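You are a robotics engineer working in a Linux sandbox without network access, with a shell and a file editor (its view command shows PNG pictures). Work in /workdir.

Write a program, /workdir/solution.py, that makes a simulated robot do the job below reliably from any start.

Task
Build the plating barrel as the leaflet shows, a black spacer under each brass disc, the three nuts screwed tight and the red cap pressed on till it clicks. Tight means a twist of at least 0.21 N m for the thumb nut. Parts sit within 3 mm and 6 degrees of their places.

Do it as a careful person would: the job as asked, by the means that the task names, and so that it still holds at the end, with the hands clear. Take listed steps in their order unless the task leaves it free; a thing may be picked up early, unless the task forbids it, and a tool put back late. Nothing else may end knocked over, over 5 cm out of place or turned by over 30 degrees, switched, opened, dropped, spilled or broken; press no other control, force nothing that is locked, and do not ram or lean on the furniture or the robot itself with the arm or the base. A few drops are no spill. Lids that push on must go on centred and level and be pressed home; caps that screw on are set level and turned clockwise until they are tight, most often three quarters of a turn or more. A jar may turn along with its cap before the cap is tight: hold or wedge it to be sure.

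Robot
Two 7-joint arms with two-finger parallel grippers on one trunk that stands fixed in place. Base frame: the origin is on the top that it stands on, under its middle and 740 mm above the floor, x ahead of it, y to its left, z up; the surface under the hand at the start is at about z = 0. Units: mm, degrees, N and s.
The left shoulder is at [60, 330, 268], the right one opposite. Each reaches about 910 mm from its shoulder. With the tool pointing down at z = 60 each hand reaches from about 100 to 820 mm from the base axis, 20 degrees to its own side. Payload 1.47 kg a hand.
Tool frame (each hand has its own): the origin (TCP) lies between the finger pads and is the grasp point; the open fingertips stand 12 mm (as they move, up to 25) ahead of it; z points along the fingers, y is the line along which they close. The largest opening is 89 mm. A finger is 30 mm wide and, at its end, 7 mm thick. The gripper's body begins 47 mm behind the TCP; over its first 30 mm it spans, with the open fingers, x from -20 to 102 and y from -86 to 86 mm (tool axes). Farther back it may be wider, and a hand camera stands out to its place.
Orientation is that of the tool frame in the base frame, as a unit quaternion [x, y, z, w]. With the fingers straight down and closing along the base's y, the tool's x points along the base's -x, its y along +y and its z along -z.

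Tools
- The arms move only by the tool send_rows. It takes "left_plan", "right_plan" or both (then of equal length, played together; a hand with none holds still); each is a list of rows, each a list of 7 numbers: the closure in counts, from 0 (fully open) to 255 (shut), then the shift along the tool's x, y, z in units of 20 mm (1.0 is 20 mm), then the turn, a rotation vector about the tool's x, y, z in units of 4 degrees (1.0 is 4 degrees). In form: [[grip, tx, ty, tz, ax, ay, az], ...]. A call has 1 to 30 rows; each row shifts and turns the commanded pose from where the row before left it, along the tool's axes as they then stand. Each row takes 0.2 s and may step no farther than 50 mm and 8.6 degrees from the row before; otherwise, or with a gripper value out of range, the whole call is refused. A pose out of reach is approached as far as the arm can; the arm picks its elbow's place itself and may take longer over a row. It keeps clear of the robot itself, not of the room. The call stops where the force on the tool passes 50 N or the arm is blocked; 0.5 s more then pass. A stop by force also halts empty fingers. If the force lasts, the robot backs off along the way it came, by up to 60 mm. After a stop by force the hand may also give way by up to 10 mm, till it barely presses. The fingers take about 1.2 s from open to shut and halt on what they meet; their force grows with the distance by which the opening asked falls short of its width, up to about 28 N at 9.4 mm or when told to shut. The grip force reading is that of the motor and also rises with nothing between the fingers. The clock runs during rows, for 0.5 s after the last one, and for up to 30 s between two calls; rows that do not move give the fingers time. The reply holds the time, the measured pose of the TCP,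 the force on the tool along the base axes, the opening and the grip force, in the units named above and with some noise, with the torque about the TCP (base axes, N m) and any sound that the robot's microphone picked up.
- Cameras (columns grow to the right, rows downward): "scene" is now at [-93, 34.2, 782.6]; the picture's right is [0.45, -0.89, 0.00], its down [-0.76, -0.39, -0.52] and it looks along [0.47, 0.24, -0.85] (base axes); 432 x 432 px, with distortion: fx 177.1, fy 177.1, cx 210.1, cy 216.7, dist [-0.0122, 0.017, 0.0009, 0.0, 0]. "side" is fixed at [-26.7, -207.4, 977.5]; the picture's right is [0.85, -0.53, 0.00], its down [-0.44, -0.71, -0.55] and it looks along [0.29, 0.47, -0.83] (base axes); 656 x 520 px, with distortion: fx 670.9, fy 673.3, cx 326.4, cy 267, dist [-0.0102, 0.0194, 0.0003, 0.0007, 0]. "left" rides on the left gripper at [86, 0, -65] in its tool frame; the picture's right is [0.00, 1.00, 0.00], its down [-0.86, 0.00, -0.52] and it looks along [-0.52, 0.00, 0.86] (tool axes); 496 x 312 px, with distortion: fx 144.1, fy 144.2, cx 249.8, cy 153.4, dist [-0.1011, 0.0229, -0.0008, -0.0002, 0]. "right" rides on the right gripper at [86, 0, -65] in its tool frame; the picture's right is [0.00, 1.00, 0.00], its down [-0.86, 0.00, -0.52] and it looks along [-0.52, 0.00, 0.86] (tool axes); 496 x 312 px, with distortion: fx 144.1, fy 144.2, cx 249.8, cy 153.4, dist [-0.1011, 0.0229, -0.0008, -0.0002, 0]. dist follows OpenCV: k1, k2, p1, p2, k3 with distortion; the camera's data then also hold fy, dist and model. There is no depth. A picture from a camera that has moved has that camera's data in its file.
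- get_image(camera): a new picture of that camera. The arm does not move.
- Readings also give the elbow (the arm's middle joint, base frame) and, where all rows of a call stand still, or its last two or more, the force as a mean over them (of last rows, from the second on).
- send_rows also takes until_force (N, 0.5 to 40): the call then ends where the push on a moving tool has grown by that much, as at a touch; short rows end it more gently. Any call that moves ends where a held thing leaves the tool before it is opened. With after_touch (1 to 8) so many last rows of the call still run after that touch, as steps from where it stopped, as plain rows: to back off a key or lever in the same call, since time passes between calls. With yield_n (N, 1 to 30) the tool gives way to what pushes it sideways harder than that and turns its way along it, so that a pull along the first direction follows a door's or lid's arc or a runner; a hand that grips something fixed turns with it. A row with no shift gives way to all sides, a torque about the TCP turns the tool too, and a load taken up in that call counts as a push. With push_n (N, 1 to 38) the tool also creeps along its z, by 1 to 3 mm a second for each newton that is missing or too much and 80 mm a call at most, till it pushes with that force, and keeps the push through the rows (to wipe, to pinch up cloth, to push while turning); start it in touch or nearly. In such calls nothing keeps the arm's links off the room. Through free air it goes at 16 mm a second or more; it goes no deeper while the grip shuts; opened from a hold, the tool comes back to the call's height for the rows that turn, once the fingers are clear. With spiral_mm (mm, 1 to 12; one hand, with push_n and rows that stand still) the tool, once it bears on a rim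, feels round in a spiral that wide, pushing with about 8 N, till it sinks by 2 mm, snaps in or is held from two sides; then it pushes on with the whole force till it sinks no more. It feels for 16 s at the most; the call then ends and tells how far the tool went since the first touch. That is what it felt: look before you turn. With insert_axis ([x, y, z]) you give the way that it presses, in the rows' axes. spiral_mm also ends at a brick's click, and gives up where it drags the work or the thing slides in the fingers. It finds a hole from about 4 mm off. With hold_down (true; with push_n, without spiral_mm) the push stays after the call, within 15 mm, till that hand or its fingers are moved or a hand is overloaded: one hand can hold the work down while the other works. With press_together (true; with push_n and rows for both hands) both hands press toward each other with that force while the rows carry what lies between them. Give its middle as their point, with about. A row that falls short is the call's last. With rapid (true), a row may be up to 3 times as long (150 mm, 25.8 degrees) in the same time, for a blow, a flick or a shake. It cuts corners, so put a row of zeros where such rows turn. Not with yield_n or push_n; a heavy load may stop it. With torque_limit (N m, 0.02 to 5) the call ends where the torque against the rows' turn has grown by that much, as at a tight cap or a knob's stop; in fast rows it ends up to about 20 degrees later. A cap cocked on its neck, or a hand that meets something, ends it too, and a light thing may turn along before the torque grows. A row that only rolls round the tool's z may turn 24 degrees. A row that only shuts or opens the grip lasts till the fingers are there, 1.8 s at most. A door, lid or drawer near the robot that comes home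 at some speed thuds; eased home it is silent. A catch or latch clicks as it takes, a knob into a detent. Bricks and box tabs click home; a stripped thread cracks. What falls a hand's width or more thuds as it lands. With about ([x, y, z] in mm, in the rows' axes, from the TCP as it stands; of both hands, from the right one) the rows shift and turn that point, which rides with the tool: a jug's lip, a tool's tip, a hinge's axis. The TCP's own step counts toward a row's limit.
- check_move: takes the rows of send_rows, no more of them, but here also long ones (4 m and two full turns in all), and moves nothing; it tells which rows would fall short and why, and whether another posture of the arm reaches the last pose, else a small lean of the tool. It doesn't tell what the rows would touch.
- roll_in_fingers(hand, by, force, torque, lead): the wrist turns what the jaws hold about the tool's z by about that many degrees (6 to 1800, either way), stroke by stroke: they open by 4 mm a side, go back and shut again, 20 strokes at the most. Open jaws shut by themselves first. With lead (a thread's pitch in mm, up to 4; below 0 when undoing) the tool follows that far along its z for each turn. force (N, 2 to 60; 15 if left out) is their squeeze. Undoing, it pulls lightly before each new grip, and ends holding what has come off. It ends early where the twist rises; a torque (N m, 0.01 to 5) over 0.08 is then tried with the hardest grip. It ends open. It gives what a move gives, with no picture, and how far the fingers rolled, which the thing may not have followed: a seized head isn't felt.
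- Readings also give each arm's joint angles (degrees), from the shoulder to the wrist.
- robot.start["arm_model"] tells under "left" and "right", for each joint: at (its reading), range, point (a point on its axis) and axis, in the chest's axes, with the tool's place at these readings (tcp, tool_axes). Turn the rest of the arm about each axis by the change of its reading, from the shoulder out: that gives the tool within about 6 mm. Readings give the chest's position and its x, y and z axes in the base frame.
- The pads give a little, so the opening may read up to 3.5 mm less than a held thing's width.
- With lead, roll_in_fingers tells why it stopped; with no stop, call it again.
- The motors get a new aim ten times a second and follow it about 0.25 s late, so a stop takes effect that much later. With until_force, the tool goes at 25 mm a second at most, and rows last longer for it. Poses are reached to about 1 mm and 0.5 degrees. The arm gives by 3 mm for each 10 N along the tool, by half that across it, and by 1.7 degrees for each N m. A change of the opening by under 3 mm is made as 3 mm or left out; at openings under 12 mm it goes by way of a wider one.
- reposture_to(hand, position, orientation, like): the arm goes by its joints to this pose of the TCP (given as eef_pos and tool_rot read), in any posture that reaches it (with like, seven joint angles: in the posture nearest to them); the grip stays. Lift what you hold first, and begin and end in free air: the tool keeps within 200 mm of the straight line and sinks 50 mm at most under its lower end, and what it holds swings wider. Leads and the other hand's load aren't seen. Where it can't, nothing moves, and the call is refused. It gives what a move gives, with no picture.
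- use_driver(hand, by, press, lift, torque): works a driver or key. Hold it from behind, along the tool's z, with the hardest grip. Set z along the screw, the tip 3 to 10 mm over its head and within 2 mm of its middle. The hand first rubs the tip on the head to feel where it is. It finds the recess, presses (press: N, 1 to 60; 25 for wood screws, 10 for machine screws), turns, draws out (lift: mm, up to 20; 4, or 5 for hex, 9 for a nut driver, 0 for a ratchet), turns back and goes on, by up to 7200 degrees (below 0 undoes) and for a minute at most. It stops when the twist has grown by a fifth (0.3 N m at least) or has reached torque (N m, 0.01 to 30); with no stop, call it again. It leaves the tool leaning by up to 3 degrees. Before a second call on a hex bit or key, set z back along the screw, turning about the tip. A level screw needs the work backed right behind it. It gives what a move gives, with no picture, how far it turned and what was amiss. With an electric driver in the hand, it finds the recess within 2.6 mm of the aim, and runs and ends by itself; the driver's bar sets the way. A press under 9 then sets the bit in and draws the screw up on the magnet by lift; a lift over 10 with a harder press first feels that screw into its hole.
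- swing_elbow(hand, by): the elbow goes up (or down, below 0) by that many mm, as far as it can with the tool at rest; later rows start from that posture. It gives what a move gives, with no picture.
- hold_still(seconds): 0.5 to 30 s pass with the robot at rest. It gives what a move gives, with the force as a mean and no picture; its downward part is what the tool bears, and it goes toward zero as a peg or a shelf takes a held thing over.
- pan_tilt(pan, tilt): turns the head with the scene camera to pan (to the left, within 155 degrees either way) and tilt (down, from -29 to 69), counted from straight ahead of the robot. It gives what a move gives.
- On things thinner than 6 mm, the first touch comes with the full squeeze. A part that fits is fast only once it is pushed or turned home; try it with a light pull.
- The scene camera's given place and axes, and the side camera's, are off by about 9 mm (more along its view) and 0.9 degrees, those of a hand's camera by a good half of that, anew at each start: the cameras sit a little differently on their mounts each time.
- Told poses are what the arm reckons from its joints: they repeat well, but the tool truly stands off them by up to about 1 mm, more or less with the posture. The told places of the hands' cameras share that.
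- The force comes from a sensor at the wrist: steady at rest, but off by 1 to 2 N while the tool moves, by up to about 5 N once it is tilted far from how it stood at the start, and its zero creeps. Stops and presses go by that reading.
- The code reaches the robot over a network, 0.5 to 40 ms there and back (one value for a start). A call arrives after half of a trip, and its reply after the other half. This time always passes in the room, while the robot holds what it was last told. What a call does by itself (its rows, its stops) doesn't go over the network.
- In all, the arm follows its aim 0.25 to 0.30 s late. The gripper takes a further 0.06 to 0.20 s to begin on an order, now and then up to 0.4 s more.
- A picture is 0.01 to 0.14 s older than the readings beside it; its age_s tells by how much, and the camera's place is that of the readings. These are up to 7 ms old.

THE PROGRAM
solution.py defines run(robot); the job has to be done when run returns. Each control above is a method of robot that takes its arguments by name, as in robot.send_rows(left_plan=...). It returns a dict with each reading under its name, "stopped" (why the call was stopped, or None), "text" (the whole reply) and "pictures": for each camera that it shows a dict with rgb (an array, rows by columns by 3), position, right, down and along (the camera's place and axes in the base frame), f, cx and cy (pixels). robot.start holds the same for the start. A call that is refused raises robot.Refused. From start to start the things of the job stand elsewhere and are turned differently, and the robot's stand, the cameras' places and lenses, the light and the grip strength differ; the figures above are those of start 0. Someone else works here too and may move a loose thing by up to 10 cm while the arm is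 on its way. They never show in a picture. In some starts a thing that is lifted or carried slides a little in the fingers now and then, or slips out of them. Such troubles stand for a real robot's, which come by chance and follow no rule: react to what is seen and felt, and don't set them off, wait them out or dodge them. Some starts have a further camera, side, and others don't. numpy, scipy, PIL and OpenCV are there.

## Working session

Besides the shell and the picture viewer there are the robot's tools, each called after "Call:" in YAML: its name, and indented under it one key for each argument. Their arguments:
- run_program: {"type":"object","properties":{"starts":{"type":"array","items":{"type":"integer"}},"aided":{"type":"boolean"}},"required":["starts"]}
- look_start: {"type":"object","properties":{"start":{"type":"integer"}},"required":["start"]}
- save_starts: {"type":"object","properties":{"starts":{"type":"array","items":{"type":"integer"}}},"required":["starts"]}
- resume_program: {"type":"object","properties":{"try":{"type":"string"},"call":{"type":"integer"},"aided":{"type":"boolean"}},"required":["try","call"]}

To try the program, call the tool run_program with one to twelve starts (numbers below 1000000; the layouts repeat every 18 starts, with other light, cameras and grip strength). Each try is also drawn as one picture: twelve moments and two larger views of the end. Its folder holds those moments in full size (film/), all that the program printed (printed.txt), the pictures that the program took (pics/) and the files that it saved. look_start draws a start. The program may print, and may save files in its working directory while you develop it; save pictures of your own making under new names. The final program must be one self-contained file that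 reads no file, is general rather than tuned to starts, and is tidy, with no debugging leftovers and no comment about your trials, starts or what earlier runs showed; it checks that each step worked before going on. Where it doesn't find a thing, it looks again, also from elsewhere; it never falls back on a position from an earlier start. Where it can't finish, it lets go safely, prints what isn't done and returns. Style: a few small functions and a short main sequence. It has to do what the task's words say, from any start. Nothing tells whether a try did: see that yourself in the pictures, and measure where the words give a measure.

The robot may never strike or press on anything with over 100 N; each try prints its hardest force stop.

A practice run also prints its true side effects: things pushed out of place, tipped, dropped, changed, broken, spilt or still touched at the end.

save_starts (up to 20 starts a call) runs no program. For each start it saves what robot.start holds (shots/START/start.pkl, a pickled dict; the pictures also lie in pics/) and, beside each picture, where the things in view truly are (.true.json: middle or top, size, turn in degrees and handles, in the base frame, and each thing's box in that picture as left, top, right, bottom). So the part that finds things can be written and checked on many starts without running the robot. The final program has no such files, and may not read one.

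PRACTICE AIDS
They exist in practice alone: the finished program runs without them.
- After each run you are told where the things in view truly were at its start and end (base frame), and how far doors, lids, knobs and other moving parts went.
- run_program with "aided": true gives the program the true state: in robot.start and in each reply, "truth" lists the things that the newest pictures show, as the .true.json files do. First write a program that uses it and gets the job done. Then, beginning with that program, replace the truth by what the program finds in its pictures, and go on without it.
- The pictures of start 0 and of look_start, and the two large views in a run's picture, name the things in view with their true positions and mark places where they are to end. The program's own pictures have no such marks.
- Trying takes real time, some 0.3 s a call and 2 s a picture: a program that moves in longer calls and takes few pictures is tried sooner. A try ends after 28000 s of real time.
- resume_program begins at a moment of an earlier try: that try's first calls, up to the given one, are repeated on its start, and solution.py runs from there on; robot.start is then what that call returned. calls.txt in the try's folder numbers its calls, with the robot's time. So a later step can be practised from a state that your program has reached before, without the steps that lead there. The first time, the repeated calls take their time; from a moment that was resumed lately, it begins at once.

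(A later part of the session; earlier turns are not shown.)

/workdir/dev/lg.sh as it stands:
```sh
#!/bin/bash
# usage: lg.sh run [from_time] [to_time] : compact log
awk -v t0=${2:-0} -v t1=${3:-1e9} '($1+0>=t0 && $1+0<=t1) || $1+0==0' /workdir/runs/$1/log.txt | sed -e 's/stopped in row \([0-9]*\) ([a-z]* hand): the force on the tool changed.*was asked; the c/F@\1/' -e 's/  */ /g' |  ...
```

Call:
run_program:
  starts: [0,1,2,3,4,6,7,8,9,11,14,15]
  aided: true

```text
start 0: the program ran to its end; ended at 386 s after 253 calls; force stops 0; side effects: pb panel2 on the floor; picture: runs/041_start0/film.png
truly, at the start (base frame, mm): barrel gear wheel middle [300.0, 238.0, 65.0], turned -91.0 degrees; punched panel middle [197.0, 415.0, 53.0], turned -77.0 degrees; punched panel middle [230.0, 423.0, 53.0], turned -77.0 degrees; punched panel middle [263.0, 431.0, 53.0], turned -77.0 degrees; punched panel middle [296.0, 438.0, 53.0], turned -77.0 degrees; punched panel middle [329.0, 446.0, 53.0], turned -77.0 degrees; punched panel middle [363.0, 454.0, 53.0], turned -77.0 degrees; contact rod middle [350.0, 55.0, 74.0], turned -90.0 degrees; spacer middle [432.0, 322.0, 8.0], turned -93.0 degrees; contact disc middle [429.0, 268.0, 4.0], turned -123.0 degrees; spacer middle [447.0, 171.0, 8.0], turned 116.0 degrees; contact disc middle [288.0, -1.0, 22.0], turned -90.0 degrees; spacer middle [170.0, 223.0, 8.0], turned -7.0 degrees; contact disc middle [288.0, -57.0, 22.0], turned -90.0 degrees; end plate middle [237.0, 614.0, 12.0], turned 161.0 degrees; bearing bush middle [161.0, 284.0, 11.0], turned -16.0 degrees
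truly, at the end (base frame, mm): barrel gear wheel middle [300.0, 238.0, 65.0], turned -91.0 degrees; punched panel middle [186.0, 422.0, 56.0], turned 104.0 degrees; punched panel middle [325.0, 366.0, 3.0], turned -46.0 degrees; punched panel middle [292.0, 1360.0, -737.0], turned -55.0 degrees; punched panel middle [280.0, 374.0, 24.0], turned -160.0 degrees; punched panel middle [349.0, 537.0, 3.0], turned 26.0 degrees; punched panel middle [363.0, 454.0, 53.0], turned -77.0 degrees; contact rod middle [300.0, 238.0, 82.0], turned -62.0 degrees; spacer middle [484.0, 403.0, 8.0], turned -93.0 degrees; contact disc middle [429.0, 268.0, 4.0], turned -123.0 degrees; spacer middle [412.0, 163.0, 8.0], turned 117.0 degrees; contact disc middle [288.0, -2.0, 22.0], turned -99.0 degrees; spacer middle [170.0, 223.0, 8.0], turned -7.0 degrees; contact disc middle [287.0, -57.0, 22.0], turned -90.0 degrees; end plate middle [237.0, 614.0, 12.0], turned 161.0 degrees; bearing bush middle [161.0, 284.0, 11.0], turned -16.0 degrees
pa fly 188: d110 z3 t90 wheel49 rack41
pa fly 187: d14 z56 t90 rack0
pa rise 163: d351 z3 t90
DRAG [  17. -346.   53.   69.    0.] [0.9 2.2 2.5]
pa fly 189: d922 z-737 t90
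pa rise 101: d87 z24 t67 rack23
sp fly 263: d36 z8 t0 wheel54
spacer the spacer is not where it should be
di fly 265: d2 z22 t0 tray0
di rise 68: d1 z22 t0 tray0

start 1: the program ran to its end; ended at 365 s after 240 calls; force stops 0; side effects: none; picture: runs/041_start1/film.png
truly, at the start (base frame, mm): barrel gear wheel middle [316.0, 316.0, 65.0], turned -81.0 degrees; punched panel middle [112.0, 481.0, 53.0], turned -69.0 degrees; punched panel middle [144.0, 493.0, 53.0], turned -69.0 degrees; punched panel middle [176.0, 506.0, 53.0], turned -69.0 degrees; punched panel middle [207.0, 518.0, 53.0], turned -69.0 degrees; punched panel middle [239.0, 530.0, 53.0], turned -69.0 degrees; punched panel middle [271.0, 542.0, 53.0], turned -69.0 degrees; contact rod middle [358.0, 166.0, 74.0], turned -87.0 degrees; spacer middle [131.0, 199.0, 8.0], turned 72.0 degrees; contact disc middle [181.0, 243.0, 4.0], turned -173.0 degrees; spacer middle [183.0, 294.0, 8.0], turned -100.0 degrees; contact disc middle [299.0, 107.0, 22.0], turned -87.0 degrees; spacer middle [196.0, 337.0, 8.0], turned -59.0 degrees; contact disc middle [302.0, 51.0, 22.0], turned -87.0 degrees; end plate middle [168.0, 697.0, 12.0], turned -6.0 degrees; bearing bush middle [448.0, 141.0, 11.0], turned 116.0 degrees
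truly, at the end (base frame, mm): barrel gear wheel middle [316.0, 316.0, 65.0], turned -81.0 degrees; punched panel middle [112.0, 481.0, 53.0], turned -70.0 degrees; punched panel middle [197.0, 329.0, 11.0], turned -155.0 degrees; punched panel middle [158.0, 408.0, 3.0], turned 126.0 degrees; punched panel middle [291.0, 454.0, 3.0], turned -119.0 degrees; punched panel middle [304.0, 465.0, 8.0], turned -147.0 degrees; punched panel middle [271.0, 542.0, 53.0], turned -69.0 degrees; contact rod middle [316.0, 316.0, 82.0], turned -66.0 degrees; spacer middle [110.0, 192.0, 8.0], turned 70.0 degrees; contact disc middle [181.0, 243.0, 4.0], turned -173.0 degrees; spacer middle [182.0, 294.0, 8.0], turned -100.0 degrees; contact disc middle [300.0, 108.0, 22.0], turned -91.0 degrees; spacer middle [169.0, 321.0, 8.0], turned -69.0 degrees; contact disc middle [302.0, 51.0, 22.0], turned -85.0 degrees; end plate middle [168.0, 697.0, 12.0], turned -6.0 degrees; bearing bush middle [448.0, 141.0, 11.0], turned 116.0 degrees
pa rise 65: d158 z24 t90 wheel33
pa rise 53: d1 z53 t0 rack0
pa rise 138: d177 z11 t90 wheel38
pa fly 189: d119 z3 t90 base45 rack48
pa fly 188: d92 z3 t90 rack54
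sp rise 50: d22 z8 t0
spacer the spacer is not where it should be
di rise 172: d2 z22 t0 tray0
di rise 138: d1 z22 t0 tray0

start 2: the program ran to its end; ended at 361 s after 244 calls; force stops 0; side effects: none; picture: runs/041_start2/film.png
truly, at the start (base frame, mm): barrel gear wheel middle [308.0, 171.0, 65.0], turned -89.0 degrees; punched panel middle [230.0, 310.0, 53.0], turned -90.0 degrees; punched panel middle [264.0, 310.0, 53.0], turned -90.0 degrees; punched panel middle [298.0, 310.0, 53.0], turned -90.0 degrees; punched panel middle [332.0, 310.0, 53.0], turned -90.0 degrees; punched panel middle [366.0, 310.0, 53.0], turned -90.0 degrees; punched panel middle [400.0, 310.0, 53.0], turned -90.0 degrees; contact rod middle [387.0, -49.0, 74.0], turned -94.0 degrees; spacer middle [410.0, 58.0, 8.0], turned 163.0 degrees; contact disc middle [163.0, 238.0, 4.0], turned -114.0 degrees; spacer middle [192.0, 36.0, 8.0], turned 2.0 degrees; contact disc middle [146.0, 60.0, 4.0], turned 120.0 degrees; spacer middle [175.0, 159.0, 8.0], turned -74.0 degrees; contact disc middle [317.0, -156.0, 22.0], turned -94.0 degrees; end plate middle [328.0, 487.0, 12.0], turned 26.0 degrees; bearing bush middle [425.0, 112.0, 11.0], turned 94.0 degrees
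truly, at the end (base frame, mm): barrel gear wheel middle [308.0, 171.0, 65.0], turned -89.0 degrees; punched panel middle [236.0, 394.0, 24.0], turned -168.0 degrees; punched panel middle [185.0, 221.0, 8.0], turned -44.0 degrees; punched panel middle [279.0, 203.0, 61.0], turned -97.0 degrees; punched panel middle [319.0, 309.0, 69.0], turned -90.0 degrees; punched panel middle [385.0, 315.0, 72.0], turned -91.0 degrees; punched panel middle [401.0, 310.0, 53.0], turned -90.0 degrees; contact rod middle [309.0, 171.0, 82.0], turned -75.0 degrees; spacer middle [411.0, 67.0, 8.0], turned 158.0 degrees; contact disc middle [163.0, 238.0, 4.0], turned -114.0 degrees; spacer middle [184.0, 35.0, 8.0], turned 4.0 degrees; contact disc middle [145.0, 60.0, 4.0], turned 117.0 degrees; spacer middle [175.0, 159.0, 8.0], turned -74.0 degrees; contact disc middle [316.0, -157.0, 22.0], turned -91.0 degrees; end plate middle [328.0, 487.0, 12.0], turned 26.0 degrees; bearing bush middle [425.0, 112.0, 11.0], turned 94.0 degrees
pa rise 110: d119 z8 t90 wheel52
pa rise 89: d84 z24 t90 rack49
pa fly 189: d110 z61 t0 wheel0
pa rise 145: d13 z69 t17 rack0
pa rise 123: d20 z72 t28 rack0
sp rise 138: d8 z8 t0
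sp rise 136: d8 z8 t0 leaflet53
di rise 51: d1 z4 t0
di rise 144: d2 z22 t0 tray0

start 3: the program ran to its end; ended at 674 s after 440 calls; force stops 0; side effects: none; picture: runs/041_start3/film.png
truly, at the start (base frame, mm): barrel gear wheel middle [278.0, 36.0, 65.0], turned -88.0 degrees; punched panel middle [190.0, 251.0, 53.0], turned -107.0 degrees; punched panel middle [222.0, 241.0, 53.0], turned -107.0 degrees; punched panel middle [255.0, 231.0, 53.0], turned -107.0 degrees; punched panel middle [287.0, 221.0, 53.0], turned -107.0 degrees; punched panel middle [320.0, 211.0, 53.0], turned -107.0 degrees; punched panel middle [352.0, 201.0, 53.0], turned -107.0 degrees; contact rod middle [380.0, -170.0, 74.0], turned -101.0 degrees; spacer middle [396.0, -33.0, 8.0], turned 174.0 degrees; contact disc middle [465.0, -294.0, 4.0], turned -76.0 degrees; spacer middle [163.0, 44.0, 8.0], turned 34.0 degrees; contact disc middle [147.0, -177.0, 4.0], turned 19.0 degrees; spacer middle [236.0, -256.0, 26.0], turned -101.0 degrees; contact disc middle [409.0, 31.0, 4.0], turned -171.0 degrees; end plate middle [317.0, 432.0, 12.0], turned -47.0 degrees; bearing bush middle [498.0, -182.0, 11.0], turned 174.0 degrees
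truly, at the end (base frame, mm): barrel gear wheel middle [278.0, 36.0, 65.0], turned -88.0 degrees; punched panel middle [190.0, 252.0, 53.0], turned -107.0 degrees; punched panel middle [220.0, 242.0, 53.0], turned -107.0 degrees; punched panel middle [286.0, 146.0, 3.0], turned -110.0 degrees; punched panel middle [192.0, 129.0, 3.0], turned 98.0 degrees; punched panel middle [169.0, -207.0, 8.0], turned -22.0 degrees; punched panel middle [351.0, 189.0, 63.0], turned -108.0 degrees; contact rod middle [278.0, 36.0, 82.0], turned 36.0 degrees; spacer middle [377.0, 23.0, 8.0], turned -17.0 degrees; contact disc middle [469.0, -292.0, 4.0], turned -78.0 degrees; spacer middle [163.0, 44.0, 8.0], turned 34.0 degrees; contact disc middle [147.0, -177.0, 4.0], turned 19.0 degrees; spacer middle [241.0, -64.0, 9.0], turned -142.0 degrees; contact disc middle [442.0, 18.0, 4.0], turned -70.0 degrees; end plate middle [317.0, 432.0, 12.0], turned -47.0 degrees; bearing bush middle [498.0, -182.0, 11.0], turned 174.0 degrees
Trouble: the rod is not where it should be.
pa fly 189: d90 z3 t90 wheel28 rack37
pa fly 187: d132 z3 t90 wheel45
pa fly 189: d444 z8 t90 tray41
pa rise 184: d13 z63 t23 rack0
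pa rise 105: d3 z53 t3 rack0
sp rise 145: d59 z8 t180 wheel19
sp fly 263: d192 z9 t90 wheel27 tray41
di rise 29: d4 z4 t0
di rise 150: d36 z4 t180

start 4: the program ran to its end; ended at 367 s after 255 calls; force stops 0; side effects: none; picture: runs/041_start4/film.png
truly, at the start (base frame, mm): barrel gear wheel middle [290.0, 40.0, 65.0], turned -90.0 degrees; punched panel middle [172.0, 209.0, 53.0], turned -84.0 degrees; punched panel middle [206.0, 212.0, 53.0], turned -84.0 degrees; punched panel middle [240.0, 216.0, 53.0], turned -84.0 degrees; punched panel middle [274.0, 220.0, 53.0], turned -84.0 degrees; punched panel middle [308.0, 223.0, 53.0], turned -84.0 degrees; punched panel middle [341.0, 227.0, 53.0], turned -84.0 degrees; contact rod middle [374.0, -138.0, 74.0], turned -92.0 degrees; spacer middle [131.0, 39.0, 8.0], turned 73.0 degrees; contact disc middle [421.0, -45.0, 4.0], turned 73.0 degrees; spacer middle [184.0, -26.0, 8.0], turned 159.0 degrees; contact disc middle [459.0, -311.0, 4.0], turned -21.0 degrees; spacer middle [246.0, -246.0, 26.0], turned -92.0 degrees; contact disc middle [308.0, -248.0, 22.0], turned -92.0 degrees; end plate middle [273.0, 399.0, 12.0], turned 63.0 degrees; bearing bush middle [94.0, -33.0, 11.0], turned 124.0 degrees
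truly, at the end (base frame, mm): barrel gear wheel middle [290.0, 40.0, 65.0], turned -90.0 degrees; punched panel middle [189.0, 62.0, 24.0], turned -84.0 degrees; punched panel middle [206.0, 211.0, 53.0], turned -84.0 degrees; punched panel middle [229.0, 306.0, 8.0], turned 84.0 degrees; punched panel middle [274.0, 219.0, 53.0], turned -84.0 degrees; punched panel middle [413.0, 82.0, 3.0], turned 166.0 degrees; punched panel middle [341.0, 228.0, 53.0], turned -84.0 degrees; contact rod middle [290.0, 40.0, 82.0], turned -77.0 degrees; spacer middle [133.0, 18.0, 9.0], turned 10.0 degrees; contact disc middle [410.0, -58.0, 4.0], turned 79.0 degrees; spacer middle [184.0, -26.0, 8.0], turned 159.0 degrees; contact disc middle [460.0, -292.0, 4.0], turned -22.0 degrees; spacer middle [252.0, -220.0, 26.0], turned -95.0 degrees; contact disc middle [308.0, -248.0, 22.0], turned -92.0 degrees; end plate middle [273.0, 399.0, 12.0], turned 63.0 degrees; bearing bush middle [94.0, -33.0, 11.0], turned 124.0 degrees
pa rise 145: d2 z53 t0 rack0
pa rise 134: d148 z24 t90 wheel23
pa rise 139: d91 z8 t90 plate27
pa rise 41: d1 z53 t0 rack0
pa fly 188: d176 z3 t90 wheel49 leaflet50
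sp rise 38: d21 z9 t90
sp fly 262: d27 z26 t0 tray0
di rise 179: d17 z4 t0 tray45
di rise 180: d18 z4 t0 leaflet45

start 6: the program ran to its end; ended at 353 s after 234 calls; force stops 0; side effects: none; picture: runs/041_start6/film.png
truly, at the start (base frame, mm): barrel gear wheel middle [245.0, 95.0, 65.0], turned -93.0 degrees; punched panel middle [181.0, 251.0, 53.0], turned -86.0 degrees; punched panel middle [215.0, 253.0, 53.0], turned -86.0 degrees; punched panel middle [249.0, 256.0, 53.0], turned -86.0 degrees; punched panel middle [282.0, 258.0, 53.0], turned -86.0 degrees; punched panel middle [316.0, 261.0, 53.0], turned -86.0 degrees; punched panel middle [350.0, 264.0, 53.0], turned -86.0 degrees; contact rod middle [318.0, -89.0, 74.0], turned -91.0 degrees; spacer middle [104.0, -81.0, 8.0], turned 108.0 degrees; contact disc middle [423.0, -180.0, 4.0], turned -142.0 degrees; spacer middle [101.0, 145.0, 8.0], turned 155.0 degrees; contact disc middle [256.0, -145.0, 22.0], turned -91.0 degrees; spacer middle [97.0, -224.0, 8.0], turned -26.0 degrees; contact disc middle [383.0, 15.0, 4.0], turned 115.0 degrees; end plate middle [360.0, 472.0, 12.0], turned -62.0 degrees; bearing bush middle [391.0, -84.0, 11.0], turned -157.0 degrees
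truly, at the end (base frame, mm): barrel gear wheel middle [244.0, 95.0, 65.0], turned -93.0 degrees; punched panel middle [180.0, 251.0, 53.0], turned -86.0 degrees; punched panel middle [216.0, 187.0, 12.0], turned -72.0 degrees; punched panel middle [250.0, 255.0, 53.0], turned -86.0 degrees; punched panel middle [282.0, 260.0, 53.0], turned -86.0 degrees; punched panel middle [275.0, 496.0, 9.0], turned -17.0 degrees; punched panel middle [363.0, 132.0, 3.0], turned -143.0 degrees; contact rod middle [244.0, 95.0, 82.0], turned -78.0 degrees; spacer middle [187.0, 89.0, 25.0], turned -108.0 degrees; contact disc middle [423.0, -180.0, 4.0], turned -142.0 degrees; spacer middle [136.0, 248.0, 8.0], turned 160.0 degrees; contact disc middle [256.0, -145.0, 22.0], turned -91.0 degrees; spacer middle [97.0, -224.0, 8.0], turned -26.0 degrees; contact disc middle [327.0, -20.0, 4.0], turned 117.0 degrees; end plate middle [360.0, 472.0, 12.0], turned -62.0 degrees; bearing bush middle [391.0, -84.0, 11.0], turned -157.0 degrees
pa rise 97: d11 z61 t18 rack0
pa rise 146: d33 z53 t0 rack0
pa rise 154: d34 z53 t0 rack0
pa fly 190: d243 z9 t90 plate11
pa fly 189: d68 z12 t90 wheel15 rack33
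sp fly 262: d190 z25 t90 wheel0
sp rise 214: d108 z8 t0 base32 rack21
disc the disc is not where it should be
disc the disc is not where it should be

start 7: the program ran to its end; ended at 369 s after 242 calls; force stops 0; side effects: none; picture: runs/041_start7/film.png
truly, at the start (base frame, mm): barrel gear wheel middle [194.0, 47.0, 65.0], turned 119.0 degrees; punched panel middle [244.0, 208.0, 53.0], turned -87.0 degrees; punched panel middle [278.0, 209.0, 53.0], turned -87.0 degrees; punched panel middle [312.0, 211.0, 53.0], turned -87.0 degrees; punched panel middle [345.0, 213.0, 53.0], turned -87.0 degrees; punched panel middle [379.0, 215.0, 53.0], turned -87.0 degrees; punched panel middle [413.0, 217.0, 53.0], turned -87.0 degrees; contact rod middle [363.0, -121.0, 74.0], turned -93.0 degrees; spacer middle [425.0, -156.0, 8.0], turned 99.0 degrees; contact disc middle [414.0, -18.0, 4.0], turned -111.0 degrees; spacer middle [152.0, -127.0, 8.0], turned -9.0 degrees; contact disc middle [476.0, -247.0, 4.0], turned 152.0 degrees; spacer middle [426.0, -94.0, 8.0], turned -163.0 degrees; contact disc middle [461.0, -310.0, 4.0], turned -132.0 degrees; end plate middle [364.0, 376.0, 12.0], turned 57.0 degrees; bearing bush middle [150.0, -221.0, 11.0], turned -3.0 degrees
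truly, at the end (base frame, mm): barrel gear wheel middle [193.0, 48.0, 65.0], turned 119.0 degrees; punched panel middle [173.0, 202.0, 3.0], turned -82.0 degrees; punched panel middle [207.0, 251.0, 27.0], turned 98.0 degrees; punched panel middle [312.0, 211.0, 53.0], turned -87.0 degrees; punched panel middle [346.0, 215.0, 53.0], turned -87.0 degrees; punched panel middle [415.0, 121.0, 3.0], turned 160.0 degrees; punched panel middle [414.0, 217.0, 53.0], turned -87.0 degrees; contact rod middle [193.0, 48.0, 82.0], turned -93.0 degrees; spacer middle [425.0, -156.0, 8.0], turned 99.0 degrees; contact disc middle [257.0, 7.0, 20.0], turned 160.0 degrees; spacer middle [129.0, -125.0, 8.0], turned 15.0 degrees; contact disc middle [476.0, -247.0, 4.0], turned 152.0 degrees; spacer middle [239.0, -115.0, 26.0], turned -166.0 degrees; contact disc middle [458.0, -313.0, 4.0], turned -139.0 degrees; end plate middle [364.0, 376.0, 12.0], turned 57.0 degrees; bearing bush middle [150.0, -221.0, 11.0], turned -3.0 degrees
pa rise 53: d72 z3 t90 rack50
pa fly 189: d82 z27 t94 rack15
pa rise 95: d12 z62 t19 rack0
panel the panel is not where it should be
pa rise 171: d68 z53 t0 rack0
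sp rise 150: d23 z8 t0
sp fly 263: d187 z26 t0 tray0
di fly 264: d159 z20 t180 wheel0
di rise 242: d2 z4 t0

start 8: the program ran to its end; ended at 382 s after 255 calls; force stops 0; side effects: pb spacer2 on the floor; picture: runs/041_start8/film.png
truly, at the start (base frame, mm): barrel gear wheel middle [280.0, 144.0, 65.0], turned 6.0 degrees; punched panel middle [231.0, 290.0, 53.0], turned -86.0 degrees; punched panel middle [265.0, 293.0, 53.0], turned -86.0 degrees; punched panel middle [299.0, 295.0, 53.0], turned -86.0 degrees; punched panel middle [333.0, 298.0, 53.0], turned -86.0 degrees; punched panel middle [367.0, 300.0, 53.0], turned -86.0 degrees; punched panel middle [401.0, 303.0, 53.0], turned -86.0 degrees; contact rod middle [297.0, -29.0, 74.0], turned -76.0 degrees; spacer middle [423.0, -45.0, 8.0], turned -100.0 degrees; contact disc middle [142.0, 157.0, 4.0], turned -131.0 degrees; spacer middle [439.0, -143.0, 8.0], turned 55.0 degrees; contact disc middle [250.0, -99.0, 22.0], turned -76.0 degrees; spacer middle [428.0, 47.0, 8.0], turned -172.0 degrees; contact disc middle [263.0, -153.0, 22.0], turned -76.0 degrees; end plate middle [508.0, 462.0, 12.0], turned -44.0 degrees; bearing bush middle [310.0, -84.0, 17.0], turned -76.0 degrees
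truly, at the end (base frame, mm): barrel gear wheel middle [280.0, 144.0, 65.0], turned 6.0 degrees; punched panel middle [236.0, 480.0, 24.0], turned -94.0 degrees; punched panel middle [263.0, 291.0, 53.0], turned -86.0 degrees; punched panel middle [295.0, 250.0, 35.0], turned 5.0 degrees; punched panel middle [317.0, 285.0, 39.0], turned -91.0 degrees; punched panel middle [365.0, 315.0, 53.0], turned -85.0 degrees; punched panel middle [400.0, 303.0, 53.0], turned -86.0 degrees; contact rod middle [280.0, 144.0, 82.0], turned -55.0 degrees; spacer middle [465.0, -24.0, 8.0], turned -45.0 degrees; contact disc middle [142.0, 157.0, 4.0], turned -131.0 degrees; spacer middle [439.0, -143.0, 8.0], turned 55.0 degrees; contact disc middle [246.0, 48.0, 4.0], turned 109.0 degrees; spacer middle [-960.0, 241.0, -731.0], turned 170.0 degrees; contact disc middle [262.0, -153.0, 22.0], turned -77.0 degrees; end plate middle [508.0, 462.0, 12.0], turned -44.0 degrees; bearing bush middle [310.0, -84.0, 17.0], turned -76.0 degrees
pa rise 80: d3 z53 t2 rack0
pa rise 60: d190 z24 t90
pa rise 74: d42 z56 t120 wheel32 rack7
pa fly 189: d60 z35 t90 wheel26 rack10
pa rise 46: d51 z39 t84 rack0
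sp rise 222: d47 z8 t180 leaflet11
sp fly 262: d1401 z-731 t90
di rise 129: d1 z22 t0 tray0
di fly 265: d146 z4 t180 wheel21 tray54

start 9: the program crashed; ended at 570 s after 429 calls; force stops 0; side effects: pb rod is still touched; picture: runs/041_start9/film.png
truly, at the start (base frame, mm): barrel gear wheel middle [241.0, 252.0, 65.0], turned 95.0 degrees; punched panel middle [180.0, 413.0, 53.0], turned -84.0 degrees; punched panel middle [213.0, 416.0, 53.0], turned -84.0 degrees; punched panel middle [247.0, 420.0, 53.0], turned -84.0 degrees; punched panel middle [281.0, 423.0, 53.0], turned -84.0 degrees; punched panel middle [315.0, 427.0, 53.0], turned -84.0 degrees; punched panel middle [349.0, 430.0, 53.0], turned -84.0 degrees; contact rod middle [352.0, 52.0, 74.0], turned -90.0 degrees; spacer middle [443.0, 82.0, 8.0], turned -35.0 degrees; contact disc middle [151.0, 94.0, 4.0], turned 55.0 degrees; spacer middle [137.0, 36.0, 8.0], turned 5.0 degrees; contact disc middle [432.0, 128.0, 4.0], turned 94.0 degrees; spacer middle [229.0, -61.0, 26.0], turned -90.0 degrees; contact disc middle [380.0, 219.0, 4.0], turned 82.0 degrees; end plate middle [310.0, 610.0, 12.0], turned -114.0 degrees; bearing bush middle [335.0, 127.0, 11.0], turned 99.0 degrees
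truly, at the end (base frame, mm): barrel gear wheel middle [241.0, 252.0, 65.0], turned 95.0 degrees; punched panel middle [180.0, 413.0, 53.0], turned -84.0 degrees; punched panel middle [213.0, 416.0, 53.0], turned -84.0 degrees; punched panel middle [247.0, 420.0, 53.0], turned -84.0 degrees; punched panel middle [281.0, 423.0, 53.0], turned -84.0 degrees; punched panel middle [315.0, 427.0, 53.0], turned -84.0 degrees; punched panel middle [349.0, 430.0, 53.0], turned -84.0 degrees; contact rod middle [358.0, 38.0, 282.0], turned 72.0 degrees; spacer middle [443.0, 82.0, 8.0], turned -35.0 degrees; contact disc middle [151.0, 94.0, 4.0], turned 55.0 degrees; spacer middle [137.0, 36.0, 8.0], turned 5.0 degrees; contact disc middle [432.0, 128.0, 4.0], turned 94.0 degrees; spacer middle [229.0, -61.0, 26.0], turned -90.0 degrees; contact disc middle [380.0, 219.0, 4.0], turned 82.0 degrees; end plate middle [310.0, 610.0, 12.0], turned -114.0 degrees; bearing bush middle [335.0, 127.0, 11.0], turned 99.0 degrees
Trouble: the rod will not go in.
Trouble: the rod will not go in.
Trouble: the rod will not go in.
Trouble: the rod is not where it should be.
Trouble: the rod will not go in.
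Trouble: the rod will not go in.
Trouble: the rod will not go in.
Trouble: neither hand can get there.
Traceback (most recent call last):
  File "solution.py", line 1422, in run
    persist_=_persist; persist_(b,fit_rod); seen=[]; drops=[]; dragged=0
                       ~~~~~~~~^^^^^^^^^^^
  File "solution.py", line 1277, in persist
    raise GiveUp(mishap)
<run_path>.GiveUp: neither hand can get there

start 11: the program crashed; ended at 539 s after 406 calls; force stops 0; side effects: pb rod is still touched; picture: runs/041_start11/film.png
truly, at the start (base frame, mm): barrel gear wheel middle [223.0, 48.0, 65.0], turned 1.0 degrees; punched panel middle [266.0, 217.0, 53.0], turned -92.0 degrees; punched panel middle [300.0, 215.0, 53.0], turned -92.0 degrees; punched panel middle [334.0, 214.0, 53.0], turned -92.0 degrees; punched panel middle [368.0, 212.0, 53.0], turned -92.0 degrees; punched panel middle [402.0, 211.0, 53.0], turned -92.0 degrees; punched panel middle [436.0, 210.0, 53.0], turned -92.0 degrees; contact rod middle [367.0, -126.0, 74.0], turned -90.0 degrees; spacer middle [432.0, -63.0, 8.0], turned 135.0 degrees; contact disc middle [475.0, -230.0, 4.0], turned -145.0 degrees; spacer middle [352.0, -389.0, 8.0], turned -149.0 degrees; contact disc middle [350.0, -52.0, 4.0], turned -165.0 degrees; spacer middle [149.0, -248.0, 8.0], turned -172.0 degrees; contact disc middle [305.0, -238.0, 22.0], turned -90.0 degrees; end plate middle [322.0, 412.0, 12.0], turned -78.0 degrees; bearing bush middle [429.0, 81.0, 11.0], turned -157.0 degrees
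truly, at the end (base frame, mm): barrel gear wheel middle [223.0, 48.0, 65.0], turned 1.0 degrees; punched panel middle [266.0, 217.0, 53.0], turned -92.0 degrees; punched panel middle [300.0, 215.0, 53.0], turned -92.0 degrees; punched panel middle [334.0, 214.0, 53.0], turned -92.0 degrees; punched panel middle [368.0, 212.0, 53.0], turned -92.0 degrees; punched panel middle [402.0, 211.0, 53.0], turned -92.0 degrees; punched panel middle [436.0, 210.0, 53.0], turned -92.0 degrees; contact rod middle [367.0, -127.0, 79.0], turned 131.0 degrees; spacer middle [432.0, -63.0, 8.0], turned 135.0 degrees; contact disc middle [475.0, -230.0, 4.0], turned -145.0 degrees; spacer middle [352.0, -389.0, 8.0], turned -149.0 degrees; contact disc middle [350.0, -52.0, 4.0], turned -165.0 degrees; spacer middle [149.0, -248.0, 8.0], turned -172.0 degrees; contact disc middle [305.0, -237.0, 22.0], turned -89.0 degrees; end plate middle [322.0, 412.0, 12.0], turned -78.0 degrees; bearing bush middle [429.0, 81.0, 11.0], turned -157.0 degrees
Trouble: the rod will not go in.
Trouble: the rod will not go in.
Trouble: the rod will not go in.
Trouble: the rod will not go in.
Trouble: the rod will not go in.
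Trouble: the rod will not go in.
Trouble: the rod will not go in.
Trouble: the rod will not go in.
Traceback (most recent call last):
  File "solution.py", line 1422, in run
    persist_=_persist; persist_(b,fit_rod); seen=[]; drops=[]; dragged=0
                       ~~~~~~~~^^^^^^^^^^^
  File "solution.py", line 1277, in persist
    raise GiveUp(mishap)
<run_path>.GiveUp: the rod will not go in

start 14: the program ran to its end; ended at 387 s after 257 calls; force stops 0; side effects: none; picture: runs/041_start14/film.png
truly, at the start (base frame, mm): barrel gear wheel middle [293.0, -160.0, 65.0], turned -91.0 degrees; punched panel middle [121.0, -22.0, 53.0], turned -88.0 degrees; punched panel middle [155.0, -21.0, 53.0], turned -88.0 degrees; punched panel middle [189.0, -19.0, 53.0], turned -88.0 degrees; punched panel middle [223.0, -18.0, 53.0], turned -88.0 degrees; punched panel middle [257.0, -17.0, 53.0], turned -88.0 degrees; punched panel middle [291.0, -16.0, 53.0], turned -88.0 degrees; contact rod middle [340.0, -348.0, 74.0], turned -83.0 degrees; spacer middle [429.0, -78.0, 8.0], turned -94.0 degrees; contact disc middle [147.0, -118.0, 4.0], turned 50.0 degrees; spacer middle [140.0, -249.0, 8.0], turned 104.0 degrees; contact disc middle [285.0, -411.0, 22.0], turned -83.0 degrees; spacer middle [238.0, -271.0, 8.0], turned -67.0 degrees; contact disc middle [292.0, -467.0, 22.0], turned -83.0 degrees; end plate middle [249.0, 203.0, 12.0], turned 112.0 degrees; bearing bush middle [437.0, -123.0, 11.0], turned -10.0 degrees
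truly, at the end (base frame, mm): barrel gear wheel middle [293.0, -160.0, 65.0], turned -91.0 degrees; punched panel middle [120.0, -21.0, 53.0], turned -88.0 degrees; punched panel middle [155.0, -34.0, 53.0], turned -88.0 degrees; punched panel middle [215.0, -34.0, 35.0], turned 175.0 degrees; punched panel middle [322.0, -201.0, 61.0], turned -77.0 degrees; punched panel middle [257.0, -83.0, 28.0], turned 117.0 degrees; punched panel middle [292.0, -16.0, 53.0], turned -88.0 degrees; contact rod middle [293.0, -160.0, 82.0], turned -45.0 degrees; spacer middle [349.0, -62.0, 8.0], turned -105.0 degrees; contact disc middle [41.0, -50.0, 4.0], turned -11.0 degrees; spacer middle [140.0, -249.0, 8.0], turned 104.0 degrees; contact disc middle [285.0, -411.0, 22.0], turned -83.0 degrees; spacer middle [240.0, -278.0, 8.0], turned -51.0 degrees; contact disc middle [296.0, -309.0, 13.0], turned -67.0 degrees; end plate middle [249.0, 203.0, 12.0], turned 112.0 degrees; bearing bush middle [437.0, -123.0, 11.0], turned -10.0 degrees
pa rise 157: d2 z53 t0 rack0
pa rise 172: d22 z56 t90 rack0
pa fly 189: d62 z56 t90 wheel51 rack0
pa fly 189: d207 z61 t0 wheel0
pa rise 93: d45 z35 t90 rack0
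sp fly 261: d82 z8 t0 wheel32 rack35
sp rise 195: d7 z8 t0 wheel48 tray45
di fly 264: d130 z18 t70
di fly 265: d487 z4 t0

start 15: the program ran to its end; ended at 377 s after 255 calls; force stops 0; side effects: none; picture: runs/041_start15/film.png
truly, at the start (base frame, mm): barrel gear wheel middle [264.0, 252.0, 65.0], turned -106.0 degrees; punched panel middle [217.0, 425.0, 53.0], turned -93.0 degrees; punched panel middle [251.0, 424.0, 53.0], turned -93.0 degrees; punched panel middle [285.0, 422.0, 53.0], turned -93.0 degrees; punched panel middle [319.0, 420.0, 53.0], turned -93.0 degrees; punched panel middle [352.0, 418.0, 53.0], turned -93.0 degrees; punched panel middle [386.0, 417.0, 53.0], turned -93.0 degrees; contact rod middle [367.0, 42.0, 74.0], turned -90.0 degrees; spacer middle [134.0, 188.0, 8.0], turned 158.0 degrees; contact disc middle [305.0, 42.0, 22.0], turned -90.0 degrees; spacer middle [426.0, 269.0, 8.0], turned 143.0 degrees; contact disc middle [145.0, 9.0, 4.0], turned 68.0 degrees; spacer middle [387.0, 135.0, 8.0], turned -169.0 degrees; contact disc middle [457.0, -63.0, 4.0], turned 38.0 degrees; end plate middle [232.0, 612.0, 12.0], turned 126.0 degrees; bearing bush middle [525.0, 31.0, 11.0], turned 169.0 degrees
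truly, at the end (base frame, mm): barrel gear wheel middle [264.0, 252.0, 65.0], turned -106.0 degrees; punched panel middle [289.0, 593.0, 13.0], turned 144.0 degrees; punched panel middle [196.0, 526.0, 9.0], turned 58.0 degrees; punched panel middle [241.0, 405.0, 35.0], turned -163.0 degrees; punched panel middle [290.0, 507.0, 3.0], turned 158.0 degrees; punched panel middle [361.0, 284.0, 24.0], turned 97.0 degrees; punched panel middle [385.0, 416.0, 53.0], turned -93.0 degrees; contact rod middle [264.0, 252.0, 82.0], turned -61.0 degrees; spacer middle [134.0, 188.0, 8.0], turned 158.0 degrees; contact disc middle [265.0, 252.0, 34.0], turned -93.0 degrees; spacer middle [453.0, 226.0, 8.0], turned 144.0 degrees; contact disc middle [129.0, -4.0, 4.0], turned 79.0 degrees; spacer middle [317.0, 85.0, 9.0], turned -132.0 degrees; contact disc middle [457.0, -63.0, 4.0], turned 38.0 degrees; end plate middle [232.0, 612.0, 12.0], turned 126.0 degrees; bearing bush middle [525.0, 31.0, 11.0], turned 169.0 degrees
pa fly 190: d182 z13 t90 plate0
pa rise 120: d115 z9 t90 plate18
pa fly 189: d11 z56 t90 rack0
pa rise 177: d78 z35 t90 rack0
pa rise 91: d108 z3 t90 rack50 plate44
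sp fly 262: d153 z25 t90 wheel0
sp rise 105: d52 z8 t0 leaflet41
di rise 241: d21 z4 t0
di fly 264: d213 z34 t0 wheel0
```

```bash
cd /workdir; for r in 9 11 3; do echo == $r; dev/lg.sh 041_start$r 60 1e9 140 | grep -E "inhand|scan|TROUBLE|LEFT|JUDGE|held" | head -16; done; for r in runs/038* runs/039* runs/040*; do echo -n "$(basename $r): "; grep -E "offset" $r/log.txt | sed 's/.*offset //; s/[][]//g' | awk '{n=($1=="lying")?$2:$1; z=$NF; b["rod"]=129.2;b["spacer"]=27.5;b["disc"]=26;b["panel"]=101;b["nut"]=28.5;b["bush"]=39;b["cap"]=30;b["plate"]=36.5; if (z-b[n]>2.5) printf "%s+%.0f ", n, z-b[n]}'; echo; done
```

```text
== 9
 111.8 #57 held rod 10.0
 114.2 #61 inhand rod true-est(tool) [ 0.4 0.6 16.4] tilt 0.0 op 10.0
 114.2 #61 scan pic22 shift 6.0 score 0.07
 116.2 #64 inhand rod true-est(tool) [-5.2 0.5 15.8] tilt 0.0 op 10.0
 116.2 #64 scan pic23 shift 0.6 score 0.09
 146.3 #91 TROUBLE the rod will not go in ['run', 'persist', 'fit_rod', 'enter']
 179.5 #121 TROUBLE the rod will not go in ['run', 'persist', 'set_aside', 'enter']
 227.1 #163 TROUBLE the rod will not go in ['run', 'persist', 'set_aside', 'enter']
 271.2 #202 TROUBLE the rod is not where it should be ['fetch', 'g', 'pick', '__init__']
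 339.2 #248 JUDGE lying rod [352 46 18 272] pics[38, 39, 40] -> lying rod [352.6 47.4 18. 270.4] 0.31 true [ 353. 47. 6. -179. 90.]
 356.2 #258 held lying rod 10.0
 389.6 #285 JUDGE lying rod [100 -90 0 0] pics[41, 42, 43] -> lying rod [ 99.8 -89.6 0. 0.5] 0.33 true [101. -88. -12. -95. 93.]
 411.5 #296 held lying rod 9.6
 463.7 #338 TROUBLE the rod will not go in ['persist', 'recover', 'set_aside', 'enter']
 516.1 #381 TROUBLE the rod will not go in ['run', 'persist', 'set_aside', 'enter']
 568.4 #424 TROUBLE the rod will not go in ['run', 'persist', 'set_aside', 'enter']
== 11
 113.2 #57 held rod 10.0
 116.4 #61 inhand rod true-est(tool) [-0.1 0.2 4.2] tilt 1.0 op 10.0
 116.4 #61 scan pic22 shift -0.0 score 0.08
 118.5 #64 inhand rod true-est(tool) [-0.4 0.3 3.6] tilt 1.0 op 10.0
 118.5 #64 scan pic23 shift -0.0 score 0.08
 164.2 #104 TROUBLE the rod will not go in ['run', 'persist', 'fit_rod', 'enter']
 218.8 #148 TROUBLE the rod will not go in ['run', 'persist', 'set_aside', 'enter']
 268.2 #191 TROUBLE the rod will not go in ['run', 'persist', 'set_aside', 'enter']
 323.8 #234 TROUBLE the rod will not go in ['run', 'persist', 'set_aside', 'enter']
 374.9 #277 TROUBLE the rod will not go in ['run', 'persist', 'set_aside', 'enter']
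 431.8 #320 TROUBLE the rod will not go in ['run', 'persist', 'set_aside', 'enter']
 486.0 #363 TROUBLE the rod will not go in ['run', 'persist', 'set_aside', 'enter']
 539.1 #406 TROUBLE the rod will not go in ['run', 'persist', 'set_aside', 'enter']
== 3
 111.6 #57 ! l [ 380.1 -168.6 291. ] F [0.5 0.2 0.4] T [-0.03, 0.07, 0.0] op 0.0 LEFT
 111.6 #57 TROUBLE the rod is not where it should be ['g', 'pick', 'check', '__init__']
 184.4 #103 JUDGE lying rod [362 -76 0 148] pics[35, 36, 37] -> lying rod [359.5 -75.4 0. 149.5] 0.39 true [ 360. -76. -12. -118. 93.]
 200.0 #113 held lying rod 9.6
 235.2 #139 JUDGE lying rod [140 -56 0 90] pics[38, 39, 40] -> lying rod [131.7 -53.7 0. 425.4] 0.04 true [119. -51. -12. -8. 93.]
 320.8 #190 JUDGE lying rod [120 -50 0 84] pics[54, 55, 56] -> lying rod [120.1 -51.4 0. 84. ] 0.39 true [119. -51. -12. -8. 93.]
 346.1 #203 held lying rod 9.6
 375.9 #231 JUDGE rod [ 380 -168 9 423] pics[57, 58, 59] -> rod [ 380.2 -168.7 9. 423. ] 0.43 true [ 380. -170. 9. 7. 0.]
 387.9 #242 held rod 10.0
 390.2 #246 inhand rod true-est(tool) [0.2 0.3 0.5] tilt 0.0 op 10.0
 390.2 #246 scan pic61 shift 0.2 score 0.09
 392.4 #249 inhand rod true-est(tool) [-0.6 0.1 0.7] tilt 0.0 op 10.0
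 392.4 #249 scan pic62 shift -0.0 score 0.09
 407.8 #264 scan pic64 shift 0.4 score 0.17
 413.9 #268 held panel 4.8
 432.9 #280 scan pic67 shift 0.0 score 0.18
038_start23: 
038_start28: 
039_start30: panel+4 panel+7 
039_start32: panel+8 cap+3 
039_start35: panel+5 
039_start37: 
040_start20: 
040_start21: panel+4 
040_start22: 
040_start24: spacer+3 
040_start25: 
040_start26: rod+4 rod+4 
040_start27: panel+7 panel+5 panel+5 panel+4 
040_start29: panel+4 panel+4 
040_start31: 
040_start33: panel+7 
040_start34: 
040_start36: panel+8 
```

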